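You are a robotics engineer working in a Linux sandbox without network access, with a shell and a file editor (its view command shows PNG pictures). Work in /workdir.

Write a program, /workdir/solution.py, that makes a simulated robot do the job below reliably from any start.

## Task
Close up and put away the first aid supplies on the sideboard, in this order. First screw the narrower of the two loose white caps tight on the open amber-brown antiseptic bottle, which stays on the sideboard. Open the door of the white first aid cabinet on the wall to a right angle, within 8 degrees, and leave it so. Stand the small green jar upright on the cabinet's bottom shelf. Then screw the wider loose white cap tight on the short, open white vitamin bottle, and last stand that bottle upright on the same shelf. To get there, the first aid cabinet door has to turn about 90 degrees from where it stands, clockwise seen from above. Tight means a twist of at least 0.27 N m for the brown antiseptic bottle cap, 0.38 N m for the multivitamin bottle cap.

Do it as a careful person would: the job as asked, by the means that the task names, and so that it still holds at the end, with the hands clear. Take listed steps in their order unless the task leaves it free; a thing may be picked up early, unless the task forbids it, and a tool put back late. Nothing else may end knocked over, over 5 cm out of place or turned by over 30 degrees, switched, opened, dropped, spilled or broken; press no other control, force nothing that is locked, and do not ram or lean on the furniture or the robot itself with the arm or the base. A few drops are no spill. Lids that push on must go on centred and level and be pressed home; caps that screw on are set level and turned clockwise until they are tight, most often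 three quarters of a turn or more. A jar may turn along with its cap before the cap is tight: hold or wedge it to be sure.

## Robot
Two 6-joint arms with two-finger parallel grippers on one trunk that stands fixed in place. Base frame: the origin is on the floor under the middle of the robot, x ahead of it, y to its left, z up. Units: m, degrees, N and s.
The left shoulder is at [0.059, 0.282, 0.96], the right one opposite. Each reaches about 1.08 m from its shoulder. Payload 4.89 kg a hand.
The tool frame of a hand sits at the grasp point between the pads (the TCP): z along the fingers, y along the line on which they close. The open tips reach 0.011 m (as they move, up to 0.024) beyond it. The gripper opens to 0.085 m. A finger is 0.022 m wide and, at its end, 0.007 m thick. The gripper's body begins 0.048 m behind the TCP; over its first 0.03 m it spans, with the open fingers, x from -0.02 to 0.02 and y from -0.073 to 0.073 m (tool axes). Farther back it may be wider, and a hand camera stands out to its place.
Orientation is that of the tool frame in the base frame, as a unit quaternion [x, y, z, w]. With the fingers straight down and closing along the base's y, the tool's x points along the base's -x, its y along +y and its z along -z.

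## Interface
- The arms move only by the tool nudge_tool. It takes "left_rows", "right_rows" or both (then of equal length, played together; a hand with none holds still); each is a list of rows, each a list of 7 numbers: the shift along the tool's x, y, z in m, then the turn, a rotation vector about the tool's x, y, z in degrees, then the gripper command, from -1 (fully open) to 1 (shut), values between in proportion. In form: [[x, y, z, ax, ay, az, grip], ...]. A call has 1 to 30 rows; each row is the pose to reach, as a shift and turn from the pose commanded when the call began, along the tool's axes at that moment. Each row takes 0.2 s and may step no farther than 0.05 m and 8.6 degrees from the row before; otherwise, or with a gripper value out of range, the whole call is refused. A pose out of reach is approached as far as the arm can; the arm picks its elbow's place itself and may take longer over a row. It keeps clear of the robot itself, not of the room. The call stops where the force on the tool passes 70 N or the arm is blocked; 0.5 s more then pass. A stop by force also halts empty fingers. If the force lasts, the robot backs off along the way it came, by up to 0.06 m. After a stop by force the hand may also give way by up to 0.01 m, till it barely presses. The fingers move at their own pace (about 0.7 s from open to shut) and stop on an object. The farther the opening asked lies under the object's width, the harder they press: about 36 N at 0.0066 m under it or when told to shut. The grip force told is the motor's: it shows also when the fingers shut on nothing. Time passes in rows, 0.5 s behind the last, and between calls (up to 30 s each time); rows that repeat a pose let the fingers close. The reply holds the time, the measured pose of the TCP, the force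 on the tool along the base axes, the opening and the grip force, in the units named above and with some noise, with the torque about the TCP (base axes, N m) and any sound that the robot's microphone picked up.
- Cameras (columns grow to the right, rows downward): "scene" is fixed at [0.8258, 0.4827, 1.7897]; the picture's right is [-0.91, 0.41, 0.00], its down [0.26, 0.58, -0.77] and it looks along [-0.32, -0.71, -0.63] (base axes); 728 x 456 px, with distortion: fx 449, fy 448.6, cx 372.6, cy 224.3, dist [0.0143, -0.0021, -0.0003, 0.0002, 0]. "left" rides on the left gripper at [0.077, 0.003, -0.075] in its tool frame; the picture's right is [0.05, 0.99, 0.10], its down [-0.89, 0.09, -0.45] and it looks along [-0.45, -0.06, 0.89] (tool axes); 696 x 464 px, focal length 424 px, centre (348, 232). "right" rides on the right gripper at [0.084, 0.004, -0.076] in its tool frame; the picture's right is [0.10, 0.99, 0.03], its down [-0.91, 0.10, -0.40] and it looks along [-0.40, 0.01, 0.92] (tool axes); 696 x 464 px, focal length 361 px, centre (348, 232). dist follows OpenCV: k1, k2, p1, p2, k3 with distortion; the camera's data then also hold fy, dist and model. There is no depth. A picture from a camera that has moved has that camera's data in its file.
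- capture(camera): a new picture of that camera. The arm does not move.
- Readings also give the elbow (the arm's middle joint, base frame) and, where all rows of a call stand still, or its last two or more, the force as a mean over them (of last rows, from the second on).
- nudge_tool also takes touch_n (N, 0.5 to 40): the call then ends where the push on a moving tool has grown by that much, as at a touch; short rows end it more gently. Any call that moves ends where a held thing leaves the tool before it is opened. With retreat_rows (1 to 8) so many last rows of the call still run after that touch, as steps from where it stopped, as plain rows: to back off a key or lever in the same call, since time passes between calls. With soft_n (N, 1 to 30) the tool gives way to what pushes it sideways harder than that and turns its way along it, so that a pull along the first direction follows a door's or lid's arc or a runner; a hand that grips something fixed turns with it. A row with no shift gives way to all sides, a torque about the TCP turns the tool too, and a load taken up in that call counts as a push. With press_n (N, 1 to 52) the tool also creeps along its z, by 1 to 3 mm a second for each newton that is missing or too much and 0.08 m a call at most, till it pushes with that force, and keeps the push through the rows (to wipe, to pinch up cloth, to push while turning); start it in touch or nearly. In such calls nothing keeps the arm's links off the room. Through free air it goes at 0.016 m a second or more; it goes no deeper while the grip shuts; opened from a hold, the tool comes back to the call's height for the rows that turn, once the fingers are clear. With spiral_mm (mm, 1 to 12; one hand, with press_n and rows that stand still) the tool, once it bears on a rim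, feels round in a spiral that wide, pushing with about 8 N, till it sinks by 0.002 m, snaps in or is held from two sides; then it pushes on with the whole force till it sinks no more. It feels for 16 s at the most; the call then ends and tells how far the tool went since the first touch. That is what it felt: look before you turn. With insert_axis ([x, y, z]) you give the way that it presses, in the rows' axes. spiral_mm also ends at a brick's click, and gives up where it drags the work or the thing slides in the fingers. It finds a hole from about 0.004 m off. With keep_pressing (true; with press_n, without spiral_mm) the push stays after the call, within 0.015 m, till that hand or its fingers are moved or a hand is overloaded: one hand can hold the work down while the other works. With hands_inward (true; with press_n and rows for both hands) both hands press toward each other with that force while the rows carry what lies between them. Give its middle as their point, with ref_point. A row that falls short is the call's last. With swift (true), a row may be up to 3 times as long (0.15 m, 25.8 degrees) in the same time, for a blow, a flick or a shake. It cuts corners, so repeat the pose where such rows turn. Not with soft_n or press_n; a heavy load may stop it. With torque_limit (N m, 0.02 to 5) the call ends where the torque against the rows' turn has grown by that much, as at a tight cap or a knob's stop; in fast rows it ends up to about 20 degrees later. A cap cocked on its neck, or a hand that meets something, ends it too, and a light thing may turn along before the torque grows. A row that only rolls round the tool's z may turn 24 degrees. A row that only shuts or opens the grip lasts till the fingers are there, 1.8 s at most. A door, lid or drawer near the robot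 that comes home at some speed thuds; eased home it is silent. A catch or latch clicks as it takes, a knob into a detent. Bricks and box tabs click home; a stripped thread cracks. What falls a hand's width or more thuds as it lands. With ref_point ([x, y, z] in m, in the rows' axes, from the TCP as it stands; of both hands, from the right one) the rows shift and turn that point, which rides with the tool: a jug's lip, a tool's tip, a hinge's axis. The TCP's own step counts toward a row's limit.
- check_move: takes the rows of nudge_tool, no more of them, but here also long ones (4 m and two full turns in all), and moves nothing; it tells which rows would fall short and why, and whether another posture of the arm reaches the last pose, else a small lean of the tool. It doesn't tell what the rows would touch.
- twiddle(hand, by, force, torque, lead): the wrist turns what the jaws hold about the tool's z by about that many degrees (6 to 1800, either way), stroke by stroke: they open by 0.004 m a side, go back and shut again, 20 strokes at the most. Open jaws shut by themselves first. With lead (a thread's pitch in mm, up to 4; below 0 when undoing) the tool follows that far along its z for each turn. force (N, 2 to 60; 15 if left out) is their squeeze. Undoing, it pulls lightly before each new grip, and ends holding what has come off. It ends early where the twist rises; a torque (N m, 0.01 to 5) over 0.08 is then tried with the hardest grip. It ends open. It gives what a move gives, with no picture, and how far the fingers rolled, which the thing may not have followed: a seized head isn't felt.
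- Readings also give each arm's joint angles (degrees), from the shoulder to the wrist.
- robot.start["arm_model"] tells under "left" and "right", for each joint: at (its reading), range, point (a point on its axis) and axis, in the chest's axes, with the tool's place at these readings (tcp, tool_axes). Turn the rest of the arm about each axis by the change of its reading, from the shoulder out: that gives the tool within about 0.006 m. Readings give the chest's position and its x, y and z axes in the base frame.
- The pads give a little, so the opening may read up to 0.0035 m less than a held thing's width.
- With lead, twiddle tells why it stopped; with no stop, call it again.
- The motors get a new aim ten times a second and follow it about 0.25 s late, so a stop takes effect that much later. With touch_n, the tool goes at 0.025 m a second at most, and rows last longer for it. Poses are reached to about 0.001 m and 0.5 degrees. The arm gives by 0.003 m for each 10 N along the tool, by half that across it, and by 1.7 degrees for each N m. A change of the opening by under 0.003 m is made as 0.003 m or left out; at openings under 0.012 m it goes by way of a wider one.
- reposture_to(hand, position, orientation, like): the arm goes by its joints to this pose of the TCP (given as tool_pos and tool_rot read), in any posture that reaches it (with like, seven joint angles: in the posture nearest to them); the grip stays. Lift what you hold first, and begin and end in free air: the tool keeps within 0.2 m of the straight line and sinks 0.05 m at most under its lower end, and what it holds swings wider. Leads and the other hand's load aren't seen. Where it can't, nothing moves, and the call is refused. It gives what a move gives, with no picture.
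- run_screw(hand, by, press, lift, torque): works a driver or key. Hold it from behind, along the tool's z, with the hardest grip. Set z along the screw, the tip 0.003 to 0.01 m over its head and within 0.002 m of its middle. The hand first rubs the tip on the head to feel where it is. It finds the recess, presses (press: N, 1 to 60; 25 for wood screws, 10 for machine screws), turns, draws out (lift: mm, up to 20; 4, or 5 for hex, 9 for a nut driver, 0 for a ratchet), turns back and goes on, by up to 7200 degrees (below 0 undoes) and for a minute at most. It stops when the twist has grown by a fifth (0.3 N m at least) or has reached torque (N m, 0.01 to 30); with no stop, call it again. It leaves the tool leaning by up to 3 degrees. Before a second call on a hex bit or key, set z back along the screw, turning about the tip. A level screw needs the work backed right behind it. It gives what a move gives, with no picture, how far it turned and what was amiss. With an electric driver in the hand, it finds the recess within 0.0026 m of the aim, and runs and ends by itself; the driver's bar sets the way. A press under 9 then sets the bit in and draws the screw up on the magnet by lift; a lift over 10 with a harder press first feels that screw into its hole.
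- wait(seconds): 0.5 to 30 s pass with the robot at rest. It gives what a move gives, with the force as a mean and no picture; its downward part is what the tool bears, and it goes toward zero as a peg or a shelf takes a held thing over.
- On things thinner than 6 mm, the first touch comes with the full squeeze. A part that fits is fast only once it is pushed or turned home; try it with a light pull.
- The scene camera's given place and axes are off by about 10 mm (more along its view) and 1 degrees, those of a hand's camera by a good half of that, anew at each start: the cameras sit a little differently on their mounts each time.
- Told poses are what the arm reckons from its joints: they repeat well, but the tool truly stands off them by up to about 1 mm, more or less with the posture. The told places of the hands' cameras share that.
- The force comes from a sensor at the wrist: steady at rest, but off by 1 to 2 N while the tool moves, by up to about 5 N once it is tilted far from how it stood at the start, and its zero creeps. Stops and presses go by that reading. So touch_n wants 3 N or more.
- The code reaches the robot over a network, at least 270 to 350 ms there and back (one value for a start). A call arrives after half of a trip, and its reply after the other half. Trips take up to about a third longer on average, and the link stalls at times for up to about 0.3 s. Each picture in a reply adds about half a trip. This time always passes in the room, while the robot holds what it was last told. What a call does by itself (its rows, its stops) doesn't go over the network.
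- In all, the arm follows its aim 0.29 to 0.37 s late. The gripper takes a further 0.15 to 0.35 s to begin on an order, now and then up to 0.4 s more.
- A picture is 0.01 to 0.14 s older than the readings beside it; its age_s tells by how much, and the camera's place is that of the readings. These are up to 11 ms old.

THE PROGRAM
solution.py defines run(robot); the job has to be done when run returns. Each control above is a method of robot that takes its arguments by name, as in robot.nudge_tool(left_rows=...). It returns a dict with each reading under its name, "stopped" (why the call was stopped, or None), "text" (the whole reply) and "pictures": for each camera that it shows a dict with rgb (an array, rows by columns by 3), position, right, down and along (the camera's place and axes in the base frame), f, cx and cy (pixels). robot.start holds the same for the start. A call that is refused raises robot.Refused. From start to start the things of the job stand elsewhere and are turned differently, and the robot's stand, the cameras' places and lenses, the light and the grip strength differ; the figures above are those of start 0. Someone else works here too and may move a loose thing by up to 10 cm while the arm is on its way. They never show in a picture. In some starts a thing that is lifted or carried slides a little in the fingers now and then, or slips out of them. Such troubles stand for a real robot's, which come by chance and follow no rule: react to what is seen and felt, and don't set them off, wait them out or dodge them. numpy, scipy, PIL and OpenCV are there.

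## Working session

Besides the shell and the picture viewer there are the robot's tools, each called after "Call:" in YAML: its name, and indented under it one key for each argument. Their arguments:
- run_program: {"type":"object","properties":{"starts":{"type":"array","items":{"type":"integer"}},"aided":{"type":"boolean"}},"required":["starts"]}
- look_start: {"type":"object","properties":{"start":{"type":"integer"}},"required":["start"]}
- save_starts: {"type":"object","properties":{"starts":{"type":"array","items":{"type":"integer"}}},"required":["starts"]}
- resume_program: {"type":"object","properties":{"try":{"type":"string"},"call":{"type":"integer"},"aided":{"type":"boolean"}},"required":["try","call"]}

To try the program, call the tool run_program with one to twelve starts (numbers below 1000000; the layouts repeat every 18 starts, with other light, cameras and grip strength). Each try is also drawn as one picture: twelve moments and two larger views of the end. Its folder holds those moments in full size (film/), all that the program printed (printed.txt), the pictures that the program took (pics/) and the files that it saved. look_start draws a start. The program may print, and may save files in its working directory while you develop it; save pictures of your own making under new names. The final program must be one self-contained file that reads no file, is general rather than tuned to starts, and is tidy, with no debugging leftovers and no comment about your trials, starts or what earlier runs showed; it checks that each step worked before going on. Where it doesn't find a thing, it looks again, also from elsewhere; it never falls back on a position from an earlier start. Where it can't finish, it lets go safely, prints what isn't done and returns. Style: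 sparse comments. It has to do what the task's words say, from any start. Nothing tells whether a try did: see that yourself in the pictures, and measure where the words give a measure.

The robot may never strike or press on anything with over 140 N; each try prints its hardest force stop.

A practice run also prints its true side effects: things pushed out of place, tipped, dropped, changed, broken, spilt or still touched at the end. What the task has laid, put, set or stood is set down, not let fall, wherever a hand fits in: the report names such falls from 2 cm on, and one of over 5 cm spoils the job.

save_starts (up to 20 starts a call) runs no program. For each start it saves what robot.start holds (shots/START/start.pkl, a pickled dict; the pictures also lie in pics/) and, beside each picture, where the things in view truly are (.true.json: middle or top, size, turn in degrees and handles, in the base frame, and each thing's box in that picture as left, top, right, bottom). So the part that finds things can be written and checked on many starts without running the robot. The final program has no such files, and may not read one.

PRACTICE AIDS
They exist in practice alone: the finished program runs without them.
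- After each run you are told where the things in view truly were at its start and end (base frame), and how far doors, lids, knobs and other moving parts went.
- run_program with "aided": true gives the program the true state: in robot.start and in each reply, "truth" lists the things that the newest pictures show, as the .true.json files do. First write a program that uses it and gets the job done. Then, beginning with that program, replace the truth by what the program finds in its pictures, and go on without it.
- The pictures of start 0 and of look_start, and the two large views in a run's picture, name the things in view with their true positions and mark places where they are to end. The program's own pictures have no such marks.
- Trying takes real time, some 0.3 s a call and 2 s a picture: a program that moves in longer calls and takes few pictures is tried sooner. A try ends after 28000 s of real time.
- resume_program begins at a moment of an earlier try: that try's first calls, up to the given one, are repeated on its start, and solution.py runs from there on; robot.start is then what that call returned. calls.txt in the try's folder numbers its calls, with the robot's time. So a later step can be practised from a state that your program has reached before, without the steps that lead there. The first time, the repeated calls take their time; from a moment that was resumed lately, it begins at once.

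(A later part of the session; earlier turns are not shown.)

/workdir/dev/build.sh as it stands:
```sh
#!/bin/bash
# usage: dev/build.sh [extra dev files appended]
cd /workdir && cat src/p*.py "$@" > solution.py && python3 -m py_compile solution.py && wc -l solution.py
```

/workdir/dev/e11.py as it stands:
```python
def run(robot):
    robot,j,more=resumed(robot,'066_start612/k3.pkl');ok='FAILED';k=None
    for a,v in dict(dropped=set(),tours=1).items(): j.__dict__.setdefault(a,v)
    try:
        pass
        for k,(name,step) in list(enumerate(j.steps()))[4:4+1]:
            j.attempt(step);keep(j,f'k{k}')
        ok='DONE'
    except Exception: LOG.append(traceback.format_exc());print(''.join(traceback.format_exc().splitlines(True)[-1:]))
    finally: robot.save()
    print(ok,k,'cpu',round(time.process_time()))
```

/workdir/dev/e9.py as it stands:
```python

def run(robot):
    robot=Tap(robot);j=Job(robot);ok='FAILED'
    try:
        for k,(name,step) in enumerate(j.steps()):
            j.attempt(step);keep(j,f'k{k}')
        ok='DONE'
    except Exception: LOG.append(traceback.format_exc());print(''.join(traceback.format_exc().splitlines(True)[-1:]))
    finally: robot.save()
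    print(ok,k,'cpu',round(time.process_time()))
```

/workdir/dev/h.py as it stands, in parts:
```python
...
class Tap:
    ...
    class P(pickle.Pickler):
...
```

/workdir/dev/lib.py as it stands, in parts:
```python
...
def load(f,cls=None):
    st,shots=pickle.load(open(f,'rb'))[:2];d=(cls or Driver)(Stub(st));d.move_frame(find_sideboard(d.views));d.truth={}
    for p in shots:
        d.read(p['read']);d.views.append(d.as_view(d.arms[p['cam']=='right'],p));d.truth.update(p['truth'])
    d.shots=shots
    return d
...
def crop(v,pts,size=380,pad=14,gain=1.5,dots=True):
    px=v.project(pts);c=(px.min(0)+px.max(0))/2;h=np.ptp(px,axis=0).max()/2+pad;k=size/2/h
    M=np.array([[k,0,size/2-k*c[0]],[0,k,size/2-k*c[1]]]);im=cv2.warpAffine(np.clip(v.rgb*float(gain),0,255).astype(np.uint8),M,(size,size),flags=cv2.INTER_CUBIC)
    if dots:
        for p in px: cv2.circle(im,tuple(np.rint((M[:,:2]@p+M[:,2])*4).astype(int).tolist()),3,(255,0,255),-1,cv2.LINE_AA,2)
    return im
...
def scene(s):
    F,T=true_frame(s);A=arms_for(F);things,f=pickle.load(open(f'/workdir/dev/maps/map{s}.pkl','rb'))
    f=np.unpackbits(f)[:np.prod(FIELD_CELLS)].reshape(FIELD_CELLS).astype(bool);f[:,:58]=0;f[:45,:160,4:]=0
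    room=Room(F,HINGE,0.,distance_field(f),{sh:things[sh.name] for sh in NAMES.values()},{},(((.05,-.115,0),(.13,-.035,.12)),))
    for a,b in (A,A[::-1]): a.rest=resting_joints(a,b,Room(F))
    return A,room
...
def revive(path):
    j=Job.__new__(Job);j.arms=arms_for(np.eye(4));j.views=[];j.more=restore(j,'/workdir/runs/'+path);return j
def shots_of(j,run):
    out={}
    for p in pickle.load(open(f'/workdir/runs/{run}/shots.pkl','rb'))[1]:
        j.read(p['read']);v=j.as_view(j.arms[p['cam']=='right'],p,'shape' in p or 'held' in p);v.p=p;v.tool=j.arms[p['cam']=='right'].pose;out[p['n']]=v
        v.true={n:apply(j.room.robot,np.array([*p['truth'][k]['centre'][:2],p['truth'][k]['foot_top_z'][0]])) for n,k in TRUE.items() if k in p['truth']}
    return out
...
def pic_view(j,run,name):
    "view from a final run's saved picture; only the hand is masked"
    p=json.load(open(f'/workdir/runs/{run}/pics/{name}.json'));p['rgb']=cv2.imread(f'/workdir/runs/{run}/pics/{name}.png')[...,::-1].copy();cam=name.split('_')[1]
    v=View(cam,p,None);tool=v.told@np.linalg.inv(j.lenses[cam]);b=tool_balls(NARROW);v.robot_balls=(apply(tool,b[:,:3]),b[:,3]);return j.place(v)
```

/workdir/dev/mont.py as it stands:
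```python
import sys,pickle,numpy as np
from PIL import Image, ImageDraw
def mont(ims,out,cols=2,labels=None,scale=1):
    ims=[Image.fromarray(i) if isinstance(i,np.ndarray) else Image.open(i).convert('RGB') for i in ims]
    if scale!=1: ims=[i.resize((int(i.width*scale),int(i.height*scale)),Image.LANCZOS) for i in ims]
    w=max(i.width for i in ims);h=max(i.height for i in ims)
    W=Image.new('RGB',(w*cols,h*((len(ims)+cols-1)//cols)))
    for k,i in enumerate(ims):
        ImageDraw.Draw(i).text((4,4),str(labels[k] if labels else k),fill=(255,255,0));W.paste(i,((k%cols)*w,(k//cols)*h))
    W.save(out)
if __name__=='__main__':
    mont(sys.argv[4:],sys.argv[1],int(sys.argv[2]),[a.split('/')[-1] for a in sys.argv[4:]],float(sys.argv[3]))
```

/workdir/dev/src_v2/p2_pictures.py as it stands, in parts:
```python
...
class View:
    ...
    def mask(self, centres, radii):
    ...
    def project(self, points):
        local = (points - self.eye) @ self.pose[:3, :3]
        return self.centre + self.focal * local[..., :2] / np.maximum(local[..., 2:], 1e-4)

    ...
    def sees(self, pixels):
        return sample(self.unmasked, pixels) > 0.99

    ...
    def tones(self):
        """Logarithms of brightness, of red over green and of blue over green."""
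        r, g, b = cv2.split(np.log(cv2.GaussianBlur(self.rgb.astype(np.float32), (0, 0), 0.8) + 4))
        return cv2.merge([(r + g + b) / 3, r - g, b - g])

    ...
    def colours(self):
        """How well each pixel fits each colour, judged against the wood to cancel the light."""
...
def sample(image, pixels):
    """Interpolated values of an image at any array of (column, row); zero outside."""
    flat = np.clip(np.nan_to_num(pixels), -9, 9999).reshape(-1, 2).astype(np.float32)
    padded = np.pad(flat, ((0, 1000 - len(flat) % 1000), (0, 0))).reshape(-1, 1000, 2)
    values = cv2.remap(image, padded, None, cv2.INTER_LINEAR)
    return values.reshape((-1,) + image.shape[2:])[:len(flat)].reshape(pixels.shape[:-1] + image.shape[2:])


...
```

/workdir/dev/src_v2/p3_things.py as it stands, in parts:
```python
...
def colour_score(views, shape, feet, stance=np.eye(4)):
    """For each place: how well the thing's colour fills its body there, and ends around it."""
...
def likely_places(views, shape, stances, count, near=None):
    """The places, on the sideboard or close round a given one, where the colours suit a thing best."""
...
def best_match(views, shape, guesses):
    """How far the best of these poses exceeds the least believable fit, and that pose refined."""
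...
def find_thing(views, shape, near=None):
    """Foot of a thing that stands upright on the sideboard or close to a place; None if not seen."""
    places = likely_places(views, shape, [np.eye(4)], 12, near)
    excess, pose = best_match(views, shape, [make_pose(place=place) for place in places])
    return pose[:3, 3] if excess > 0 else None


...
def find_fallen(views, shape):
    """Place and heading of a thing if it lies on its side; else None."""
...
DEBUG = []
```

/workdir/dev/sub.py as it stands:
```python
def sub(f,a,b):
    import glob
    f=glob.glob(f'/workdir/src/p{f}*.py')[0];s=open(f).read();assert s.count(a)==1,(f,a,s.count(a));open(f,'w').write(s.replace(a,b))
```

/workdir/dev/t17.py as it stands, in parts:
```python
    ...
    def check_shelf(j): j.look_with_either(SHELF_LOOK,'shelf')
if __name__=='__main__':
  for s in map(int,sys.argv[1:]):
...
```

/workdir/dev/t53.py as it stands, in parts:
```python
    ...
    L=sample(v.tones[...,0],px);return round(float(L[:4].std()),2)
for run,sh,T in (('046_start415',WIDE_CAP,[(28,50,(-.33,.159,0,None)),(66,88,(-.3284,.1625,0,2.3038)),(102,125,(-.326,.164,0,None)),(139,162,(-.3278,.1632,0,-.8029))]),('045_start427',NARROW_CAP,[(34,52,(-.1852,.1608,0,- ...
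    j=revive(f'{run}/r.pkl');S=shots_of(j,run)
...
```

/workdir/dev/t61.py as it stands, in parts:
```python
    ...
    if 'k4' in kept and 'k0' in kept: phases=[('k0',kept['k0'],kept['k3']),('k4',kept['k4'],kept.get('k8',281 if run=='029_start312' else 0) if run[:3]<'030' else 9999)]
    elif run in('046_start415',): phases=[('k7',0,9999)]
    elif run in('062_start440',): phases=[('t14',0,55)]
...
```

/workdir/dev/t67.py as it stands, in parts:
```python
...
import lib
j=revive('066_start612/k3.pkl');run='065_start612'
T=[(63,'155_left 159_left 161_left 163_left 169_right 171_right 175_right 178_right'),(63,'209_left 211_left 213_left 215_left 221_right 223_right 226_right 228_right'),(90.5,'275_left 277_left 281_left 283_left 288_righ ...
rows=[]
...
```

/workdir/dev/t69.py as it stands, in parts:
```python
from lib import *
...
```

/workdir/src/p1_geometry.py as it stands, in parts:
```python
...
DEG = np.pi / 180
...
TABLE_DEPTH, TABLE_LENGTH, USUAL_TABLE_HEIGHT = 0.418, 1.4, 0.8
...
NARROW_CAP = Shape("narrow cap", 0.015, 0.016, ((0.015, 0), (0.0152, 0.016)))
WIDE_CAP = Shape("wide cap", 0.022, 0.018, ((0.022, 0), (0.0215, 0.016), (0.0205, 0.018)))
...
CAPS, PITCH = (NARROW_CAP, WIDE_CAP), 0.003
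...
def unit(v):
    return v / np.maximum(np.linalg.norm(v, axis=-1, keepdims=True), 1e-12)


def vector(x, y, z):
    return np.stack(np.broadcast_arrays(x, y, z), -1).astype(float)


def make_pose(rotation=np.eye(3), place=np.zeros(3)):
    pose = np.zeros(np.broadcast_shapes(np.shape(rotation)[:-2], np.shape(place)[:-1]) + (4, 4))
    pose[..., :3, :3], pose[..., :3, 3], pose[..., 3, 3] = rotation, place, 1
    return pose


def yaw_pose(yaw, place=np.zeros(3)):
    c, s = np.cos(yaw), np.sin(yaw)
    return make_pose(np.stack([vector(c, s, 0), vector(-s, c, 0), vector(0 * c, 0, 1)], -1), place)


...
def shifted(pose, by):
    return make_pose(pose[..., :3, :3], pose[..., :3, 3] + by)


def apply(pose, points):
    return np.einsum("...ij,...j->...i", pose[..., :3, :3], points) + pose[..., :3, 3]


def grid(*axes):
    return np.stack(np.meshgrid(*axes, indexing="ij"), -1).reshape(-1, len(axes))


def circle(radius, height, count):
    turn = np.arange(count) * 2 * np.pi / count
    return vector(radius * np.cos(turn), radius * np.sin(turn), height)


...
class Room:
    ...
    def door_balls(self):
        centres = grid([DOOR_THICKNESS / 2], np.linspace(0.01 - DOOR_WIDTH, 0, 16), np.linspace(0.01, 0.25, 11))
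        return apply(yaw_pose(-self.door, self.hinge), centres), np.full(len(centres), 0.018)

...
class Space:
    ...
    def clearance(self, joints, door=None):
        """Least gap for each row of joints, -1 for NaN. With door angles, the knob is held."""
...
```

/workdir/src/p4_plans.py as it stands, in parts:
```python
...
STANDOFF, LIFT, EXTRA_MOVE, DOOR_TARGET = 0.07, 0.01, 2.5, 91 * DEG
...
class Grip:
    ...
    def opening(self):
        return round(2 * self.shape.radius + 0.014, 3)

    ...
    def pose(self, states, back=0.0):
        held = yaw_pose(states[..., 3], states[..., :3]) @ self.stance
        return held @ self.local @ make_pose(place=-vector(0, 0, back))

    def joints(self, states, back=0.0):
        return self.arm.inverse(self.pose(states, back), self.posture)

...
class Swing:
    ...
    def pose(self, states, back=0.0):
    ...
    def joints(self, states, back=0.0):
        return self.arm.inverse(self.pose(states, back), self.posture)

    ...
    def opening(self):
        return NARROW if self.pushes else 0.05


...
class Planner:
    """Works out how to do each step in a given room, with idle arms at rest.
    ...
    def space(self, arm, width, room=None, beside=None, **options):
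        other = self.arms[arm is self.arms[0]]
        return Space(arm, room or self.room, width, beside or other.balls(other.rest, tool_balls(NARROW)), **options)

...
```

```bash
cd /workdir/dev; python3 t66.py 070_start612; cat > t68.py <<'E'
from lib import *
# gather rectified top patches of caps from tour pictures
D=[]
G=grid(np.linspace(-1.2,1.2,49),np.linspace(-1.2,1.2,49))
def add(tag,V,cap,P,label):
    pats=[]
    for v in V:
        disc=apply(P,np.vstack([circle(s*cap.radius,cap.height,24) for s in (.2,.4,.55,.7)]));c=unit(v.eye-P[:3,3])@P[:3,2]
        if c>.3 and v.sees(v.project(disc)).all():
            e=(v.eye-P[:3,3])@P[:3,:3];Q=P@yaw_pose(np.arctan2(e[1],e[0]))
            pats.append((c,sample(v.tones[...,0],v.project(apply(Q,vector(G[:,0]*cap.radius,G[:,1]*cap.radius,cap.height)))).reshape(49,49)))
    D.append((tag,cap.name,label,pats))
for f in sorted(glob.glob('/workdir/runs/0[3-9]*/k0.pkl')):
    run=f.split('/')[-2];j=revive(run+'/k0.pkl');S=shots_of(j,run);V=[v for n,v in S.items() if n<=27 and 'shape' not in v.p]
    for cap in CAPS: add(run,V,cap,make_pose(place=j.room.things[cap]),0)
for run,st,cap in (('045_start427','044_start427/t46.pkl',NARROW_CAP),('064_start427','044_start427/t46.pkl',NARROW_CAP),('044_start427','044_start427/t46.pkl',NARROW_CAP),('046_start415','046_start415/k7.pkl',WIDE_CAP)):
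    j=revive(st);S=shots_of(j,run);groups=[[]]
    for n,v in S.items():
        if run[:3]=='044' and n<47: continue
        if 'shape' in v.p or len(groups[-1])>=8+(cap is WIDE_CAP): groups.append([])
        if 'shape' not in v.p: groups[-1].append(v.mask(*j.room.door_balls()))
    for V in groups:
        if len(V)<6: continue
        st=find_fallen(V,cap);tag=f'{run}#{V[0].p["n"]}'
        if st is not None:
            add(tag,V,cap,yaw_pose(st[3],st[:3])@cap.fallen,'top');add(tag,V,cap,yaw_pose(st[3]+np.pi,st[:3])@cap.fallen,'open')
        elif (p:=find_thing(V,cap)) is not None: add(tag,V,cap,make_pose(place=p),'?')
j=revive('066_start612/k3.pkl');add('612',[pic_view(j,'065_start612',n) for n in '161_left 169_right 171_right 178_right'.split()],WIDE_CAP,make_pose(place=j.room.things[WIDE_CAP]),'shadow')
pickle.dump(D,open('/tmp/caps.pkl','wb'))
rows=[]
for tag,name,label,pats in D:
    if label==0: continue
    row=np.zeros((74,74*8+240),np.uint8);cv2.putText(row,f'{tag} {label}',(2,40),0,.5,255)
    for k,(c,p) in enumerate(pats[:8]): row[:,240+74*k:240+74*k+74]=cv2.resize(np.clip(240*np.exp(p-p.max()),0,255).astype(np.uint8),(74,74))
    rows.append(row)
cv2.imwrite('/workdir/view/caps.png',np.vstack(rows))
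E
time python3 t68.py
```

```text
== 070_start612
7 cmd a-0.1 s-48.9 dr-0.3 dz-0.5 | is a0.0 s-48.7 dr-0.3 dz-0.6 | F-0,6 T [ 1.7  3.6 -0. ] 0.0332 95.1
8 cmd a22.2 s-30.4 dr-0.1 dz-0.4 | is a22.1 s-30.9 dr1.7 dz-0.5 | F3,-7 T [1.  3.9 0.1] 0.0332 94.8
9 cmd a45.9 s-2.8 dr0.0 dz-0.4 | is a45.4 s-6.8 dr5.3 dz-0.6 | F12,6 T [ 0.6  0.7 -1.5] 0.0332 95.2
10 cmd a69.6 s24.9 dr0.2 dz-0.4 | is a69.3 s21.1 dr5.5 dz-0.3 | F18,5 T [ 0.9  1.6 -1.4] 0.0332 94.9
11 cmd a69.6 s24.9 dr0.2 dz-0.4 | is a69.7 s24.7 dr-0.4 dz0.4 | F6,4 T [0.3 0.5 0.2] 0.0496 0.2
12 cmd a69.6 s24.9 dr0.2 dz-0.4 | is a69.7 s24.6 dr0.1 dz-0.3 | F3,3 T [1.7 0.3 0.1] 0.0332 94.4
13 cmd a90.9 s56.0 dr0.3 dz-0.5 | is a90.4 s52.0 dr0.0 dz-0.5 | F3,5 T [ 0.   0.4 -1.6] 0.0332 95.3
14 cmd a90.9 s56.0 dr0.3 dz-0.5 | is a91.0 s56.1 dr-0.9 dz0.3 | F3,3 T [0.3 0.6 0. ] 0.05 0.0
real	2m44.464s
user	2m31.592s
sys	0m3.980s
```

View /workdir/view/caps.png

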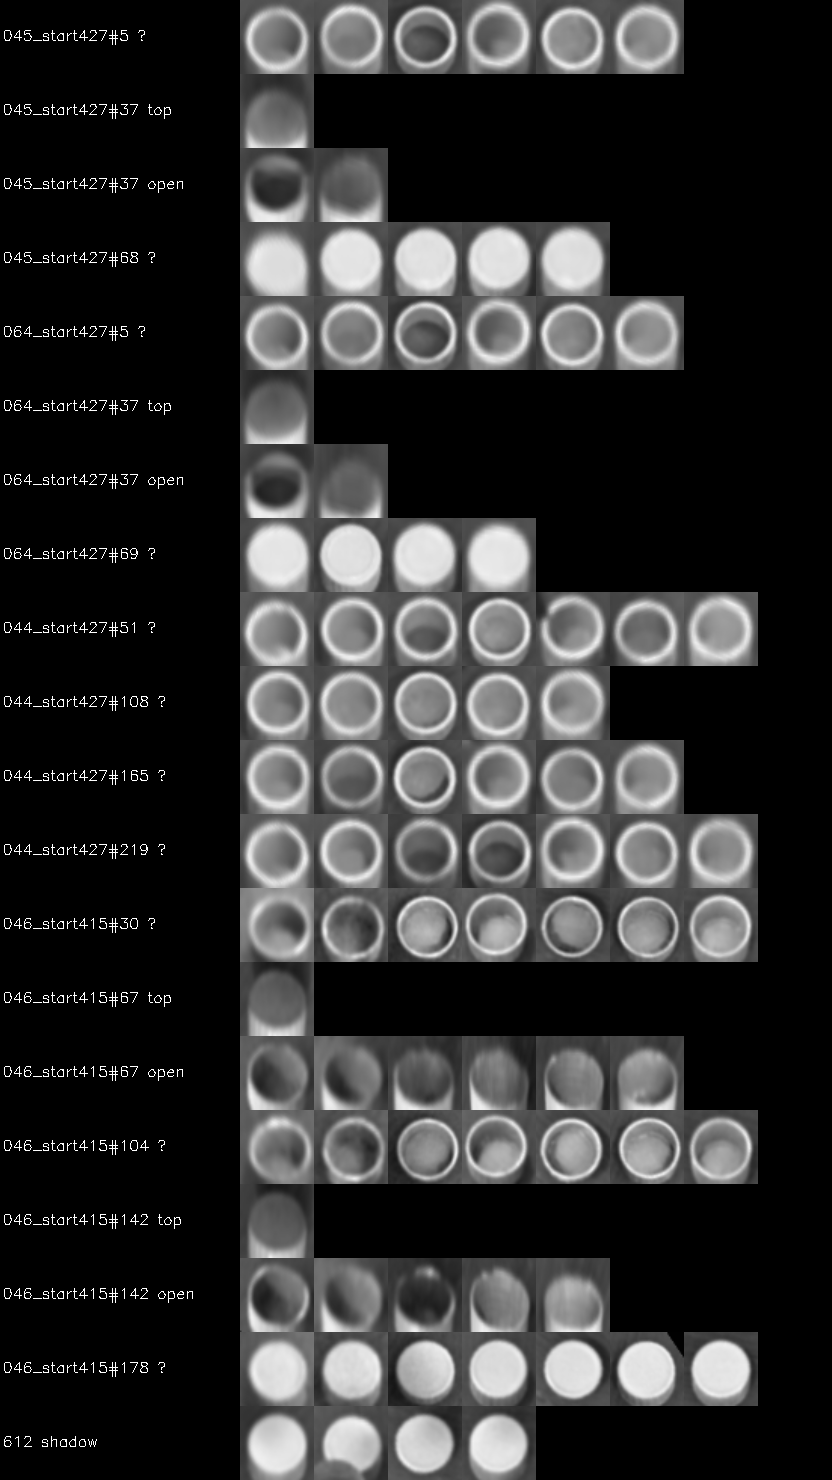

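```bash
cd /workdir/dev; cat > t69.py <<'E'
from lib import *
D=pickle.load(open('/tmp/caps.pkl','rb'))
def ring(p,s): return sample(p,(circle(s,0,24)[:,1::-1]+1.2)*20)
def rim(p): return np.median(np.max([ring(p,s) for s in (.85,.92,1)],0)-ring(p,.65))
def old(p): return np.std([ring(p,s) for s in (.2,.4,.55,.7)])
U=[]
for tag,name,label,pats in D:
    if label in('top','open'): continue
    a,b=np.median([rim(p) for c,p in pats] or 0),np.median([old(p) for c,p in pats] or 0)
    if label==0: U.append((a,b,len(pats)))
    else: print(tag,label,round(a,3),round(b,3),np.round([rim(p) for c,p in pats],2))
U=np.array(U);print(len(U),'upright rim',np.sort(U[:,0])[[0,-3,-2,-1]],'old',np.sort(U[:,1])[-5:],'views',U[:,2].min())
E
python3 t69.py
```

```text
045_start427#5 ? 0.479 0.121 [0.5  0.46 0.81 0.58 0.46 0.39]
045_start427#68 ? 0.005 0.011 [-0.09 -0.    0.01  0.01  0.  ]
064_start427#5 ? 0.483 0.131 [0.41 0.47 0.83 0.58 0.49 0.34]
064_start427#69 ? -0.009 0.01 [-0.02  0.01 -0.   -0.01]
044_start427#51 ? 0.475 0.147 [0.33 0.51 0.72 0.48 0.43 0.58 0.34]
044_start427#108 ? 0.464 0.077 [0.49 0.41 0.47 0.46 0.32]
044_start427#165 ? 0.491 0.144 [0.42 0.56 0.53 0.5  0.48 0.37]
044_start427#219 ? 0.482 0.182 [0.47 0.48 0.65 0.72 0.5  0.47 0.37]
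046_start415#30 ? 0.401 0.144 [0.3  0.54 0.4  0.48 0.42 0.39 0.38]
046_start415#104 ? 0.392 0.162 [0.24 0.48 0.33 0.57 0.42 0.39 0.38]
046_start415#178 ? -0.014 0.012 [-0.07 -0.04 -0.04 -0.01 -0.01  0.01 -0.  ]
612 shadow -0.02 0.053 [-0.03 -0.13 -0.01 -0.01]
84 upright rim [-0.0388  0.0014  0.0027  0.003 ] old [0.0196 0.0204 0.0209 0.0276 0.0278] views 4.0
```

```bash
cd /workdir/dev; python3 - <<'E'
from sub import sub
sub(3,'''def shading(views, cap, pose, unseen=0.0):
    """How unevenly a cap's top is lit in this pose: hardly at all, unless it is really the open end."""
    disc = apply(pose, np.vstack([circle(share * cap.radius, cap.height, 24) for share in (0.2, 0.4, 0.55, 0.7)]))
    facing = [view for view in views if unit(view.eye - pose[:3, 3]) @ pose[:3, 2] > 0.3]
    return np.median([sample(view.tones[..., 0], view.project(disc)).std()
                      for view in facing if view.sees(view.project(disc)).all()] or unseen)
''','''def top_rings(views, cap, pose, shares):
    """The brightness round rings on a cap's top, in each view that shows them."""
    rings = apply(pose, np.array([circle(share * cap.radius, cap.height, 24) for share in shares]))
    facing = [view for view in views if unit(view.eye - pose[:3, 3]) @ pose[:3, 2] > 0.3]
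    return [sample(view.tones[..., 0], view.project(rings)) for view in facing if view.sees(view.project(rings)).all()]


def is_upturned(views, cap, foot):
    """Whether a bright rim shows round a darker inside."""
    seen = top_rings(views, cap, make_pose(place=foot), (0.65, 0.85, 0.92, 1))
    return np.median([np.median(rings[1:].max(0) - rings[0]) for rings in seen] or 0) > 0.18


def shading(views, cap, pose):
    """How unevenly a lying cap's top is lit in this pose: little, unless it is really the open end."""
    return np.median([rings.std() for rings in top_rings(views, cap, pose, (0.2, 0.4, 0.55, 0.7))] or 0.11)
''')
sub(3,'''way @ shape.fallen, 0.11))''','''way @ shape.fallen))''')
sub(6,'''        upturned = {cap: None for cap in CAPS
                    if cap in things and shading(views, cap, make_pose(place=things[cap])) > 0.05}
''','''        upturned = {cap: None for cap in CAPS if cap in things and is_upturned(views, cap, things[cap])}
''')
E
cat > t70.py <<'E'
from lib import *
j=revive('066_start612/k3.pkl');run='065_start612';j.room=replace(j.room,door=63*DEG)
V=[pic_view(j,run,n).mask(*j.room.door_balls()) for n in '209_left 211_left 213_left 215_left 221_right 223_right 226_right 228_right'.split()]
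st=yaw_pose(np.arange(0,360,10)*DEG)@WIDE_CAP.fallen
P=np.array(likely_places(V,WIDE_CAP,st[:18:3],14));f,e=np.stack([colour_score(V,WIDE_CAP,P,s) for s in st[:18:3]],1);print(np.c_[P[:,:2],(f**2*e).max(0)])
t=time.time();print(best_match(V,WIDE_CAP,[shifted(s,np.array([-.256,.163,0])) for s in st])[0],time.time()-t)
E
python3 t70.py
```

```text
[[-0.178   0.348   0.7099]
 [-0.07    0.282   0.5583]
 [-0.058   0.27    0.529 ]
 [-0.244   0.552   0.5195]
 [-0.124   0.75    0.498 ]
 [-0.37    0.69    0.4481]
 [-0.166   0.336   0.4471]
 [-0.124   0.726   0.4399]
 [-0.166   0.36    0.4367]
 [-0.37    0.114   0.4297]
 [-0.322   0.726   0.4288]
 [-0.238   0.534   0.4287]
 [-0.232   0.564   0.4207]
 [-0.1     0.582   0.4127]]
0.08967186093255142 2.1409406661987305
```

```bash
cd /workdir/dev; cat >> t70.py <<'E'
P=yaw_pose(-.9076,[-.2561,.1628,0])@WIDE_CAP.fallen
print(sorted([tuple(np.round(d[:3],2).tolist()) for d in DEBUG])[-2:]);print(colour_score(V,WIDE_CAP,np.zeros((1,3)),P),colour_score(V,replace(WIDE_CAP,colour='pale'),np.zeros((1,3)),P))
pts=apply(P,np.vstack([circle(.022,z,12) for z in (0,.018)]));r1=np.hstack([crop(v,pts,150,20) for v in V])
print([round(float(colour_score([v],WIDE_CAP,np.zeros((1,3)),P)[0][0]),2) for v in V])
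for v in V: v.rgb=np.dstack([v.colours['white']*170]*3)
cv2.imwrite('/workdir/view/c612.png',np.vstack([r1,np.hstack([crop(v,pts,150,20) for v in V])])[...,::-1])
E
python3 t70.py | tail -3
```

```text
[(0.85, 0.53, 0.88), (0.87, 0.49, 0.88)]
(array([0.553]), array([0.8802])) (array([0.8405]), array([0.8125]))
[0.22, 0.32, 0.36, 0.3, 0.79, 0.77, 0.31, 0.46]
```

View /workdir/view/c612.png

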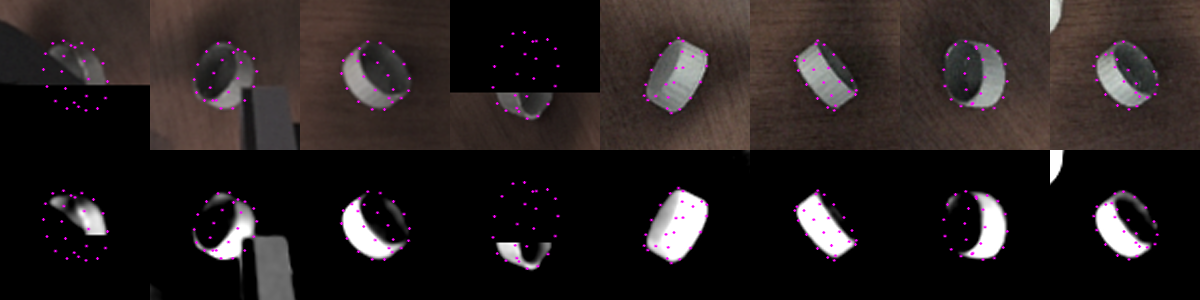

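```bash
cd /workdir/dev; cat > t71.py <<'E'
from lib import *
def cases():
    j=revive('066_start612/k3.pkl')
    for door,names in ((63,'209_left 211_left 213_left 215_left 221_right 223_right 226_right 228_right'),(90.5,'275_left 277_left 281_left 283_left 288_right 290_right 292_right 294_right')):
        j.room=replace(j.room,door=door*DEG);yield [pic_view(j,'065_start612',n).mask(*j.room.door_balls()) for n in names.split()],WIDE_CAP,np.array([-.256,.163,0])
    for run,st,cap,ns in (('045_start427','044_start427/t46.pkl',NARROW_CAP,[37]),('064_start427','044_start427/t46.pkl',NARROW_CAP,[37]),('046_start415','046_start415/k7.pkl',WIDE_CAP,[67,142])):
        j=revive(st);S=shots_of(j,run)
        for n0 in ns: yield [v.mask(*j.room.door_balls()) for n,v in S.items() if n>=n0][cap is WIDE_CAP:][:8],cap,None
if __name__=='__main__':
  for V,cap,true in cases():
    if true is None: true=find_fallen(V,cap)[:3]
    st=yaw_pose(np.arange(0,180,30)*DEG)@cap.fallen;feet=grid(np.arange(-TABLE_DEPTH,-cap.radius,.006),np.arange(0,.85,.006),[0]);near=np.linalg.norm(feet-true,axis=1)<.012;far=np.linalg.norm(feet-true,axis=1)>.03;o=[]
    for col in('white','pale'):
        f,e=np.stack([colour_score(V,replace(cap,colour=col),feet,s) for s in st],1)
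        for a,b in((2,1),(2,2),(1,2),(1,3)):
            s=(f**a*e**b*(f>.4)).max(0);o.append(f'{col[0]}{a}{b} {s[near].max()/s[far].max():.2f}')
    print(cap.name,*o,sep=' | ')
E
python3 t71.py
```

```text
wide cap | w21 0.53 | w22 0.63 | w12 0.93 | w13 1.03 | p21 0.86 | p22 0.93 | p12 1.01 | p13 0.95
wide cap | w21 1.04 | w22 1.15 | w12 1.21 | w13 1.23 | p21 1.23 | p22 1.36 | p12 1.25 | p13 1.18
narrow cap | w21 0.88 | w22 1.09 | w12 1.22 | w13 1.41 | p21 1.22 | p22 1.50 | p12 1.44 | p13 1.62
narrow cap | w21 0.99 | w22 1.22 | w12 1.27 | w13 1.44 | p21 1.20 | p22 1.47 | p12 1.38 | p13 1.53
wide cap | w21 1.04 | w22 1.23 | w12 1.23 | w13 1.16 | p21 1.31 | p22 1.58 | p12 1.35 | p13 1.29
wide cap | w21 0.96 | w22 1.07 | w12 1.16 | w13 1.14 | p21 1.14 | p22 1.31 | p12 1.26 | p13 1.18
```

```bash
cd /workdir/dev; python3 - <<'E'
from sub import sub
sub(3,'''    lying = [shifted(stance, place) for place in likely_places(views, shape, stances[:18:3], 3) for stance in stances]
''','''    dimmed = replace(shape, colour="pale") if shape in CAPS else shape  # a lying cap shows its dark inside
    lying = [shifted(stance, place) for place in likely_places(views, dimmed, stances[:18:3], 6) for stance in stances]
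''')
E
cat > t72.py <<'E'
from t71 import *
for V,cap,true in cases():
    t=time.time();print(cap.name,find_fallen(V,cap),round(time.time()-t))
E
python3 t72.py; sed -i 's/print(\[round(float(shading.*$/print(is_upturned(V,WIDE_CAP,P[:3,3]))/' t67.py; python3 t67.py | cut -c1-100; cat > t73.py <<'E'
from lib import *
for run,st,cap,ns in (('064_start427','044_start427/t46.pkl',NARROW_CAP,[5,69]),('046_start415','046_start415/k7.pkl',WIDE_CAP,[30,104,178])):
    j=revive(st);S=shots_of(j,run)
    for n0 in ns:
        V=[v.mask(*j.room.door_balls()) for n,v in S.items() if n>=n0][cap is WIDE_CAP:][:8];print(run,n0,is_upturned(V,cap,find_thing(V,cap)),find_fallen(V,cap))
E
python3 t73.py
```

```text
wide cap [-0.2563  0.1632  0.     -0.9425] 15
wide cap [-0.2561  0.1628  0.     -0.9076] 15
narrow cap [-0.1852  0.1608  0.     -1.3963] 13
narrow cap [-0.1865  0.1617  0.     -1.4312] 13
wide cap [-0.3284  0.1625  0.     -0.8378] 15
wide cap [-0.3278  0.1632  0.     -0.8029] 15
0 {} {'green jar': array([-0.3  ,  0.405,  0.   ]), 'antiseptic bottle': array([-0.172,  0.347,  0. 
False
1 {'wide cap': array([-0.2563,  0.1632,  0.    , -0.9425])} {'green jar': array([-0.3  ,  0.405,  0.
[(0.87, 0.49, 0.88, [-0.251, 0.157, 0.022]), (0.87, 0.49, 0.88, [-0.251, 0.157, 0.022]), (0.86, 0.54
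2 {'wide cap': array([-0.2561,  0.1628,  0.    , -0.9076])} {'antiseptic bottle': array([-0.172,  0.
[(0.94, 0.87, 0.83, [-0.251, 0.157, 0.022]), (0.94, 0.87, 0.83, [-0.251, 0.157, 0.022]), (0.94, 0.87
3 {} {'antiseptic bottle': array([-0.172,  0.347,  0.   ]), 'vitamin bottle': array([-0.359,  0.113,
False
064_start427 5 True None
064_start427 69 False None
046_start415 30 True None
046_start415 104 True None
046_start415 178 False None
```

```bash
cd /workdir/dev; cat > t74.py <<'E'
from lib import *
for s in range(18):
    A,room=scene(s);o=[]
    while abs(room.door-DOOR_TARGET)>.01:
        r=Planner(A,room).opening(DOOR_TARGET)
        if r is None: o.append('NONE');break
        sw,st=r;g=Planner(A,room).space(sw.arm,sw.opening).clearance(sw.joints(st),st[:,0]+2*DEG*sw.pushes).min()
        o.append(f'{sw.arm.name} {sw.posture} {sw.pushes} {(st[[0,-1]]/DEG).round().astype(int).tolist()} gap {g*1e3:.0f}');room=replace(room,door=st[-1,0])
    print(s,*o,sep=' | ')
E
python3 t74.py
```

```text
0 | right (-1, -1) False [[0, -49], [91, 56]] gap 9
1 | left (1, 1) False [[0, 0], [91, 56]] gap 9
2 | left (1, 1) False [[0, -28], [91, 42]] gap 10
3 | left (1, 1) False [[0, 0], [91, 70]] gap 8
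4 | right (1, 1) False [[0, 0], [19, 0]] gap 14 | left (1, 1) False [[19, 0], [91, 42]] gap 10
5 | left (1, 1) False [[0, 0], [91, 70]] gap 8
6 | left (1, 1) False [[0, 0], [57, 35]] gap 10 | right (1, 1) True [[57, -56], [91, -35]] gap 12
7 | right (1, 1) False [[0, 0], [19, 0]] gap 14 | right (1, 1) True [[19, -49], [91, 14]] gap 10
8 | left (1, 1) False [[0, -7], [91, 56]] gap 9
9 | left (1, 1) False [[0, -7], [91, 49]] gap 9
10 | left (1, 1) False [[0, 0], [57, 42]] gap 10 | right (1, 1) True [[57, -56], [91, -35]] gap 12
11 | left (1, 1) False [[0, 0], [91, 56]] gap 9
12 | left (1, 1) False [[0, -7], [91, 49]] gap 9
13 | left (1, 1) False [[0, -14], [91, 49]] gap 9
14 | left (1, 1) False [[0, -14], [91, 42]] gap 10
15 | left (1, 1) False [[0, -14], [91, 49]] gap 9
16 | left (1, 1) False [[0, -7], [91, 42]] gap 10
17 | left (1, 1) False [[0, -21], [91, 42]] gap 10
```

```bash
cd /workdir; dev/build.sh dev/h.py dev/e9.py; python3 -c "print([s%18 for s in (720,727,745,726,730,723,724,729,731,732)])"
```

```text
2277 solution.py
[0, 7, 7, 6, 10, 3, 4, 9, 11, 12]
```

Call:
run_program:
  starts: [720,727,745,726,730,723,724,729,731,732]

```text
start 720: the program ran to its end; ended at 828 s after 206 calls; force stops 0; side effects: none; picture: runs/071_start720/film.png
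truly, at the start (base frame, m): brown antiseptic bottle middle [0.723, -0.474, 0.866], turned -115.0 degrees; first aid cabinet door middle [0.687, -0.572, 1.35], turned to 0.0 degrees (shut 0.0, open 105.0); green balm jar middle [0.66, -0.35, 0.825], turned 37.0 degrees; multivitamin bottle middle [0.433, -0.542, 0.848], turned -169.0 degrees
truly, at the end (base frame, m): brown antiseptic bottle middle [0.725, -0.475, 0.866], turned -115.0 degrees; first aid cabinet door middle [0.648, -0.32, 1.35], turned to 90.7 degrees (shut 0.0, open 105.0); green balm jar middle [0.728, -0.594, 1.157], turned 16.0 degrees; bottom first aid cabinet shelf top [0.745, -0.617, 1.132], turned -128.0 degrees; multivitamin bottle middle [0.677, -0.667, 1.18], turned -155.0 degrees
truly, parts that move: first aid cabinet door turns from 0 (shut) to 105 (open) degrees: 0 at the start, 0 to 90.7 on the way, 90.7 at the end; kitchen scale tare button slides from 0 (shut) to 2 (open) mm: -0 at the start, -0 to -0 on the way, -0 at the end; surface cleaner bottle trigger turns from 0 (shut) to 20 (open) degrees: -0 at the start, -0 to -0 on the way, -0 at the end; right sideboard door turns from 0 (shut) to 108 (open) degrees: 0 at the start, 0 to 0 on the way, 0 at the end; top sideboard drawer slides from 0 (shut) to 308 (open) mm: 0 at the start, 0 to 0 on the way, 0 at the end
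DONE 9 cpu 141

start 727: the program ran to its end; ended at 1210 s after 290 calls; force stops 0; side effects: none; picture: runs/071_start727/film.png
truly, at the start (base frame, m): brown antiseptic bottle middle [0.59, -0.678, 0.867], turned 39.0 degrees; first aid cabinet door middle [0.536, -0.703, 1.35], turned to 0.0 degrees (shut 0.0, open 105.0); green balm jar middle [0.546, -0.511, 0.826], turned 40.0 degrees; multivitamin bottle middle [0.241, -0.655, 0.849], turned 117.0 degrees
truly, at the end (base frame, m): brown antiseptic bottle middle [0.59, -0.678, 0.867], turned 35.0 degrees; first aid cabinet door middle [0.544, -0.447, 1.35], turned to 90.6 degrees (shut 0.0, open 105.0); multivitamin bottle middle [0.513, -0.79, 1.181], turned 38.0 degrees
truly, parts that move: first aid cabinet door turns from 0 (shut) to 105 (open) degrees: 0 at the start, 0 to 90.6 on the way, 90.6 at the end; kitchen scale tare button slides from 0 (shut) to 2 (open) mm: -0 at the start, -0 to -0 on the way, -0 at the end; surface cleaner bottle trigger turns from 0 (shut) to 20 (open) degrees: -0 at the start, -0 to -0 on the way, -0 at the end; right sideboard door turns from 0 (shut) to 108 (open) degrees: 0 at the start, 0 to 0 on the way, 0 at the end; light switch rocker turns from -7 (shut) to 7 (open) degrees: 7 at the start, 7 to 7 on the way, 7 at the end
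TROUBLE # 112 the door's outline is unclear
TROUBLE # 166 the door's outline is unclear
DONE 9 cpu 207

start 745: the program ran to its end; ended at 847 s after 215 calls; force stops 0; side effects: none; picture: runs/071_start745/film.png
truly, at the start (base frame, m): brown antiseptic bottle middle [0.59, -0.678, 0.867], turned 39.0 degrees; first aid cabinet door middle [0.536, -0.703, 1.35], turned to 0.0 degrees (shut 0.0, open 105.0); green balm jar middle [0.546, -0.511, 0.826], turned 40.0 degrees; multivitamin bottle middle [0.241, -0.655, 0.849], turned 117.0 degrees
truly, at the end (base frame, m): brown antiseptic bottle middle [0.592, -0.679, 0.867], turned 38.0 degrees; first aid cabinet door middle [0.545, -0.446, 1.35], turned to 91.0 degrees (shut 0.0, open 105.0); multivitamin bottle middle [0.509, -0.793, 1.181], turned 66.0 degrees
truly, parts that move: first aid cabinet door turns from 0 (shut) to 105 (open) degrees: 0 at the start, 0 to 91 on the way, 91 at the end; kitchen scale tare button slides from 0 (shut) to 2 (open) mm: -0 at the start, -0 to -0 on the way, -0 at the end; surface cleaner bottle trigger turns from 0 (shut) to 20 (open) degrees: -0 at the start, -0 to -0 on the way, -0 at the end; top sideboard drawer slides from 0 (shut) to 308 (open) mm: 0 at the start, 0 to 0 on the way, 0 at the end; right sideboard door turns from 0 (shut) to 108 (open) degrees: 0 at the start, 0 to 0 on the way, 0 at the end
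DONE 9 cpu 155

start 726: the program ran to its end; ended at 889 s after 236 calls; force stops 0; side effects: none; picture: runs/071_start726/film.png
truly, at the start (base frame, m): brown antiseptic bottle middle [0.718, 0.515, 0.873], turned -124.0 degrees; first aid cabinet door middle [0.661, 0.541, 1.357], turned to 0.0 degrees (shut 0.0, open 105.0); green balm jar middle [0.482, 0.54, 0.832], turned 129.0 degrees; multivitamin bottle middle [0.5, 0.364, 0.855], turned 74.0 degrees
truly, at the end (base frame, m): brown antiseptic bottle middle [0.717, 0.515, 0.873], turned -126.0 degrees; first aid cabinet door middle [0.406, 0.555, 1.357], turned to 90.6 degrees (shut 0.0, open 105.0); green balm jar middle [0.75, 0.502, 1.164], turned 33.0 degrees; bottom first aid cabinet shelf top [0.717, 0.588, 1.139], turned -50.0 degrees; multivitamin bottle middle [0.696, 0.574, 1.187], turned 90.0 degrees
truly, parts that move: first aid cabinet door turns from 0 (shut) to 105 (open) degrees: 0 at the start, 0 to 90.6 on the way, 90.6 at the end; kitchen scale tare button slides from 0 (shut) to 2 (open) mm: -0 at the start, -0 to -0 on the way, -0 at the end; second socket switch turns from -7 (shut) to 7 (open) degrees: 7 at the start, 7 to 7 on the way, 7 at the end; surface cleaner bottle trigger turns from 0 (shut) to 20 (open) degrees: -0 at the start, -0 to -0 on the way, -0 at the end; right sideboard door turns from 0 (shut) to 108 (open) degrees: 0 at the start, 0 to 0 on the way, 0 at the end
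DONE 9 cpu 143

start 730: the program ran to its end; ended at 991 s after 249 calls; force stops 0; side effects: none; picture: runs/071_start730/film.png
truly, at the start (base frame, m): brown antiseptic bottle middle [0.574, 0.656, 0.874], turned -99.0 degrees; first aid cabinet door middle [0.63, 0.618, 1.357], turned to 0.0 degrees (shut 0.0, open 105.0); green balm jar middle [0.402, 0.61, 0.833], turned 143.0 degrees; multivitamin bottle middle [0.503, 0.48, 0.856], turned 45.0 degrees
truly, at the end (base frame, m): brown antiseptic bottle middle [0.573, 0.657, 0.874], turned -110.0 degrees; first aid cabinet door middle [0.373, 0.609, 1.357], turned to 91.4 degrees (shut 0.0, open 105.0); green balm jar middle [0.726, 0.581, 1.165], turned 29.0 degrees; bottom first aid cabinet shelf top [0.681, 0.67, 1.14], turned -45.0 degrees; multivitamin bottle middle [0.659, 0.662, 1.188], turned 82.0 degrees
truly, parts that move: first aid cabinet door turns from 0 (shut) to 105 (open) degrees: 0 at the start, 0 to 91.4 on the way, 91.4 at the end; kitchen scale tare button slides from 0 (shut) to 2 (open) mm: -0 at the start, -0 to -0 on the way, -0 at the end; surface cleaner bottle trigger turns from 0 (shut) to 20 (open) degrees: -0 at the start, -0 to -0 on the way, -0 at the end; right sideboard door turns from 0 (shut) to 108 (open) degrees: 0 at the start, 0 to 0 on the way, 0 at the end
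DONE 9 cpu 199

start 723: the program ran to its end; ended at 612 s after 162 calls; force stops 0; side effects: none; picture: runs/071_start723/film.png
truly, at the start (base frame, m): brown antiseptic bottle middle [0.84, 0.097, 0.871], turned -32.0 degrees; first aid cabinet door middle [0.851, 0.089, 1.355], turned to 0.0 degrees (shut 0.0, open 105.0); green balm jar middle [0.666, 0.225, 0.83], turned 99.0 degrees; multivitamin bottle middle [0.624, 0.066, 0.853], turned 93.0 degrees
truly, at the end (base frame, m): brown antiseptic bottle middle [0.841, 0.097, 0.871], turned -30.0 degrees; first aid cabinet door middle [0.644, 0.242, 1.355], turned to 91.4 degrees (shut 0.0, open 105.0); green balm jar middle [0.893, 0.102, 1.162], turned 119.0 degrees; bottom first aid cabinet shelf top [0.924, 0.099, 1.137], turned -83.0 degrees; multivitamin bottle middle [0.912, 0.014, 1.185], turned 103.0 degrees
truly, parts that move: first aid cabinet door turns from 0 (shut) to 105 (open) degrees: 0 at the start, 0 to 91.4 on the way, 91.4 at the end; kitchen scale tare button slides from 0 (shut) to 2 (open) mm: -0 at the start, -0 to -0 on the way, -0 at the end; surface cleaner bottle trigger turns from 0 (shut) to 20 (open) degrees: -0 at the start, -0 to -0 on the way, -0 at the end; right sideboard door turns from 0 (shut) to 108 (open) degrees: 0 at the start, 0 to 0 on the way, 0 at the end; top sideboard drawer slides from 0 (shut) to 308 (open) mm: 0 at the start, 0 to 0 on the way, 0 at the end
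# 42 nudge_tool {'the left tool went since the first touch': '[-0.0008, -0.0007, 0.0]'}
DONE 9 cpu 98

start 724: the program ran to its end; ended at 669 s after 179 calls; force stops 0; side effects: none; picture: runs/071_start724/film.png
truly, at the start (base frame, m): brown antiseptic bottle middle [0.846, -0.088, 0.861], turned 143.0 degrees; first aid cabinet door middle [0.877, -0.15, 1.344], turned to 0.0 degrees (shut 0.0, open 105.0); green balm jar middle [0.765, -0.026, 0.82], turned 65.0 degrees; multivitamin bottle middle [0.631, -0.276, 0.843], turned 15.0 degrees
truly, at the end (base frame, m): brown antiseptic bottle middle [0.847, -0.089, 0.861], turned 141.0 degrees; first aid cabinet door middle [0.706, 0.04, 1.344], turned to 90.7 degrees (shut 0.0, open 105.0); green balm jar middle [0.91, -0.237, 1.152], turned 74.0 degrees; bottom first aid cabinet shelf top [0.95, -0.156, 1.127], turned -95.0 degrees; multivitamin bottle middle [0.924, -0.155, 1.175], turned 35.0 degrees
truly, parts that move: first aid cabinet door turns from 0 (shut) to 105 (open) degrees: 0 at the start, 0 to 90.7 on the way, 90.7 at the end; kitchen scale tare button slides from 0 (shut) to 2 (open) mm: -0 at the start, -0 to -0 on the way, -0 at the end; surface cleaner bottle trigger turns from 0 (shut) to 20 (open) degrees: -0 at the start, -0 to -0 on the way, -0 at the end; right sideboard door turns from 0 (shut) to 108 (open) degrees: 0 at the start, 0 to 0 on the way, 0 at the end
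DONE 9 cpu 103

start 729: the program ran to its end; ended at 685 s after 178 calls; force stops 0; side effects: none; picture: runs/071_start729/film.png
truly, at the start (base frame, m): brown antiseptic bottle middle [0.759, -0.104, 0.864], turned 61.0 degrees; first aid cabinet door middle [0.804, -0.131, 1.348], turned to 0.0 degrees (shut 0.0, open 105.0); green balm jar middle [0.642, 0.058, 0.823], turned 66.0 degrees; multivitamin bottle middle [0.733, -0.275, 0.846], turned 176.0 degrees
truly, at the end (base frame, m): brown antiseptic bottle middle [0.76, -0.104, 0.864], turned 61.0 degrees; first aid cabinet door middle [0.633, 0.063, 1.348], turned to 91.6 degrees (shut 0.0, open 105.0); green balm jar middle [0.849, -0.131, 1.155], turned 66.0 degrees; bottom first aid cabinet shelf top [0.877, -0.137, 1.13], turned -95.0 degrees; multivitamin bottle middle [0.844, -0.214, 1.178], turned -167.0 degrees
truly, parts that move: first aid cabinet door turns from 0 (shut) to 105 (open) degrees: 0 at the start, 0 to 91.6 on the way, 91.6 at the end; kitchen scale tare button slides from 0 (shut) to 2 (open) mm: -0 at the start, -0 to -0 on the way, -0 at the end; surface cleaner bottle trigger turns from 0 (shut) to 20 (open) degrees: -0 at the start, -0 to -0 on the way, -0 at the end; right sideboard door turns from 0 (shut) to 108 (open) degrees: 0 at the start, 0 to 0 on the way, 0 at the end; top sideboard drawer slides from 0 (shut) to 308 (open) mm: 0 at the start, 0 to 0 on the way, 0 at the end
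DONE 9 cpu 120

start 731: the program ran to its end; ended at 660 s after 175 calls; force stops 0; side effects: none; picture: runs/071_start731/film.png
truly, at the start (base frame, m): brown antiseptic bottle middle [0.805, 0.063, 0.859], turned -22.0 degrees; first aid cabinet door middle [0.815, -0.075, 1.343], turned to 0.0 degrees (shut 0.0, open 105.0); green balm jar middle [0.68, 0.047, 0.818], turned 82.0 degrees; multivitamin bottle middle [0.71, -0.073, 0.841], turned -47.0 degrees
truly, at the end (base frame, m): brown antiseptic bottle middle [0.804, 0.063, 0.859], turned -22.0 degrees; first aid cabinet door middle [0.639, 0.114, 1.343], turned to 91.6 degrees (shut 0.0, open 105.0); green balm jar middle [0.863, -0.083, 1.15], turned 88.0 degrees; bottom first aid cabinet shelf top [0.888, -0.079, 1.125], turned -94.0 degrees; multivitamin bottle middle [0.858, -0.166, 1.173], turned -48.0 degrees
truly, parts that move: first aid cabinet door turns from 0 (shut) to 105 (open) degrees: 0 at the start, 0 to 91.6 on the way, 91.6 at the end; kitchen scale tare button slides from 0 (shut) to 2 (open) mm: -0 at the start, -0 to -0 on the way, -0 at the end; surface cleaner bottle trigger turns from 0 (shut) to 20 (open) degrees: -0 at the start, -0 to -0 on the way, -0 at the end; right sideboard door turns from 0 (shut) to 108 (open) degrees: 0 at the start, 0 to 0 on the way, 0 at the end
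DONE 9 cpu 112

start 732: the program ran to its end; ended at 776 s after 204 calls; force stops 0; side effects: balm jar tipped; picture: runs/071_start732/film.png
truly, at the start (base frame, m): brown antiseptic bottle middle [0.825, 0.081, 0.865], turned 75.0 degrees; first aid cabinet door middle [0.833, -0.114, 1.349], turned to 0.0 degrees (shut 0.0, open 105.0); green balm jar middle [0.699, 0.028, 0.824], turned 79.0 degrees; multivitamin bottle middle [0.618, 0.061, 0.847], turned 21.0 degrees
truly, at the end (base frame, m): brown antiseptic bottle middle [0.825, 0.077, 0.865], turned 78.0 degrees; first aid cabinet door middle [0.666, 0.08, 1.349], turned to 90.6 degrees (shut 0.0, open 105.0); green balm jar middle [0.872, -0.205, 1.159], turned -27.0 degrees; bottom first aid cabinet shelf top [0.905, -0.122, 1.131], turned -97.0 degrees; multivitamin bottle middle [0.884, -0.116, 1.179], turned 37.0 degrees
truly, parts that move: first aid cabinet door turns from 0 (shut) to 105 (open) degrees: 0 at the start, 0 to 90.6 on the way, 90.6 at the end; kitchen scale tare button slides from 0 (shut) to 2 (open) mm: -0 at the start, -0 to -0 on the way, -0 at the end; surface cleaner bottle trigger turns from 0 (shut) to 20 (open) degrees: -0 at the start, -0 to -0 on the way, -0 at the end; top sideboard drawer slides from 0 (shut) to 308 (open) mm: 0 at the start, 0 to 0 on the way, 0 at the end; right sideboard door turns from 0 (shut) to 108 (open) degrees: 0 at the start, 0 to 0 on the way, 0 at the end
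# 98 nudge_tool {'stopped': 'stopped in row 8 (right hand): the held thing left the tool'}
TROUBLE # 101 stopped in row 8 (right hand): the held thing left the tool; the commanded pose is now the measured one
DONE 9 cpu 140
```

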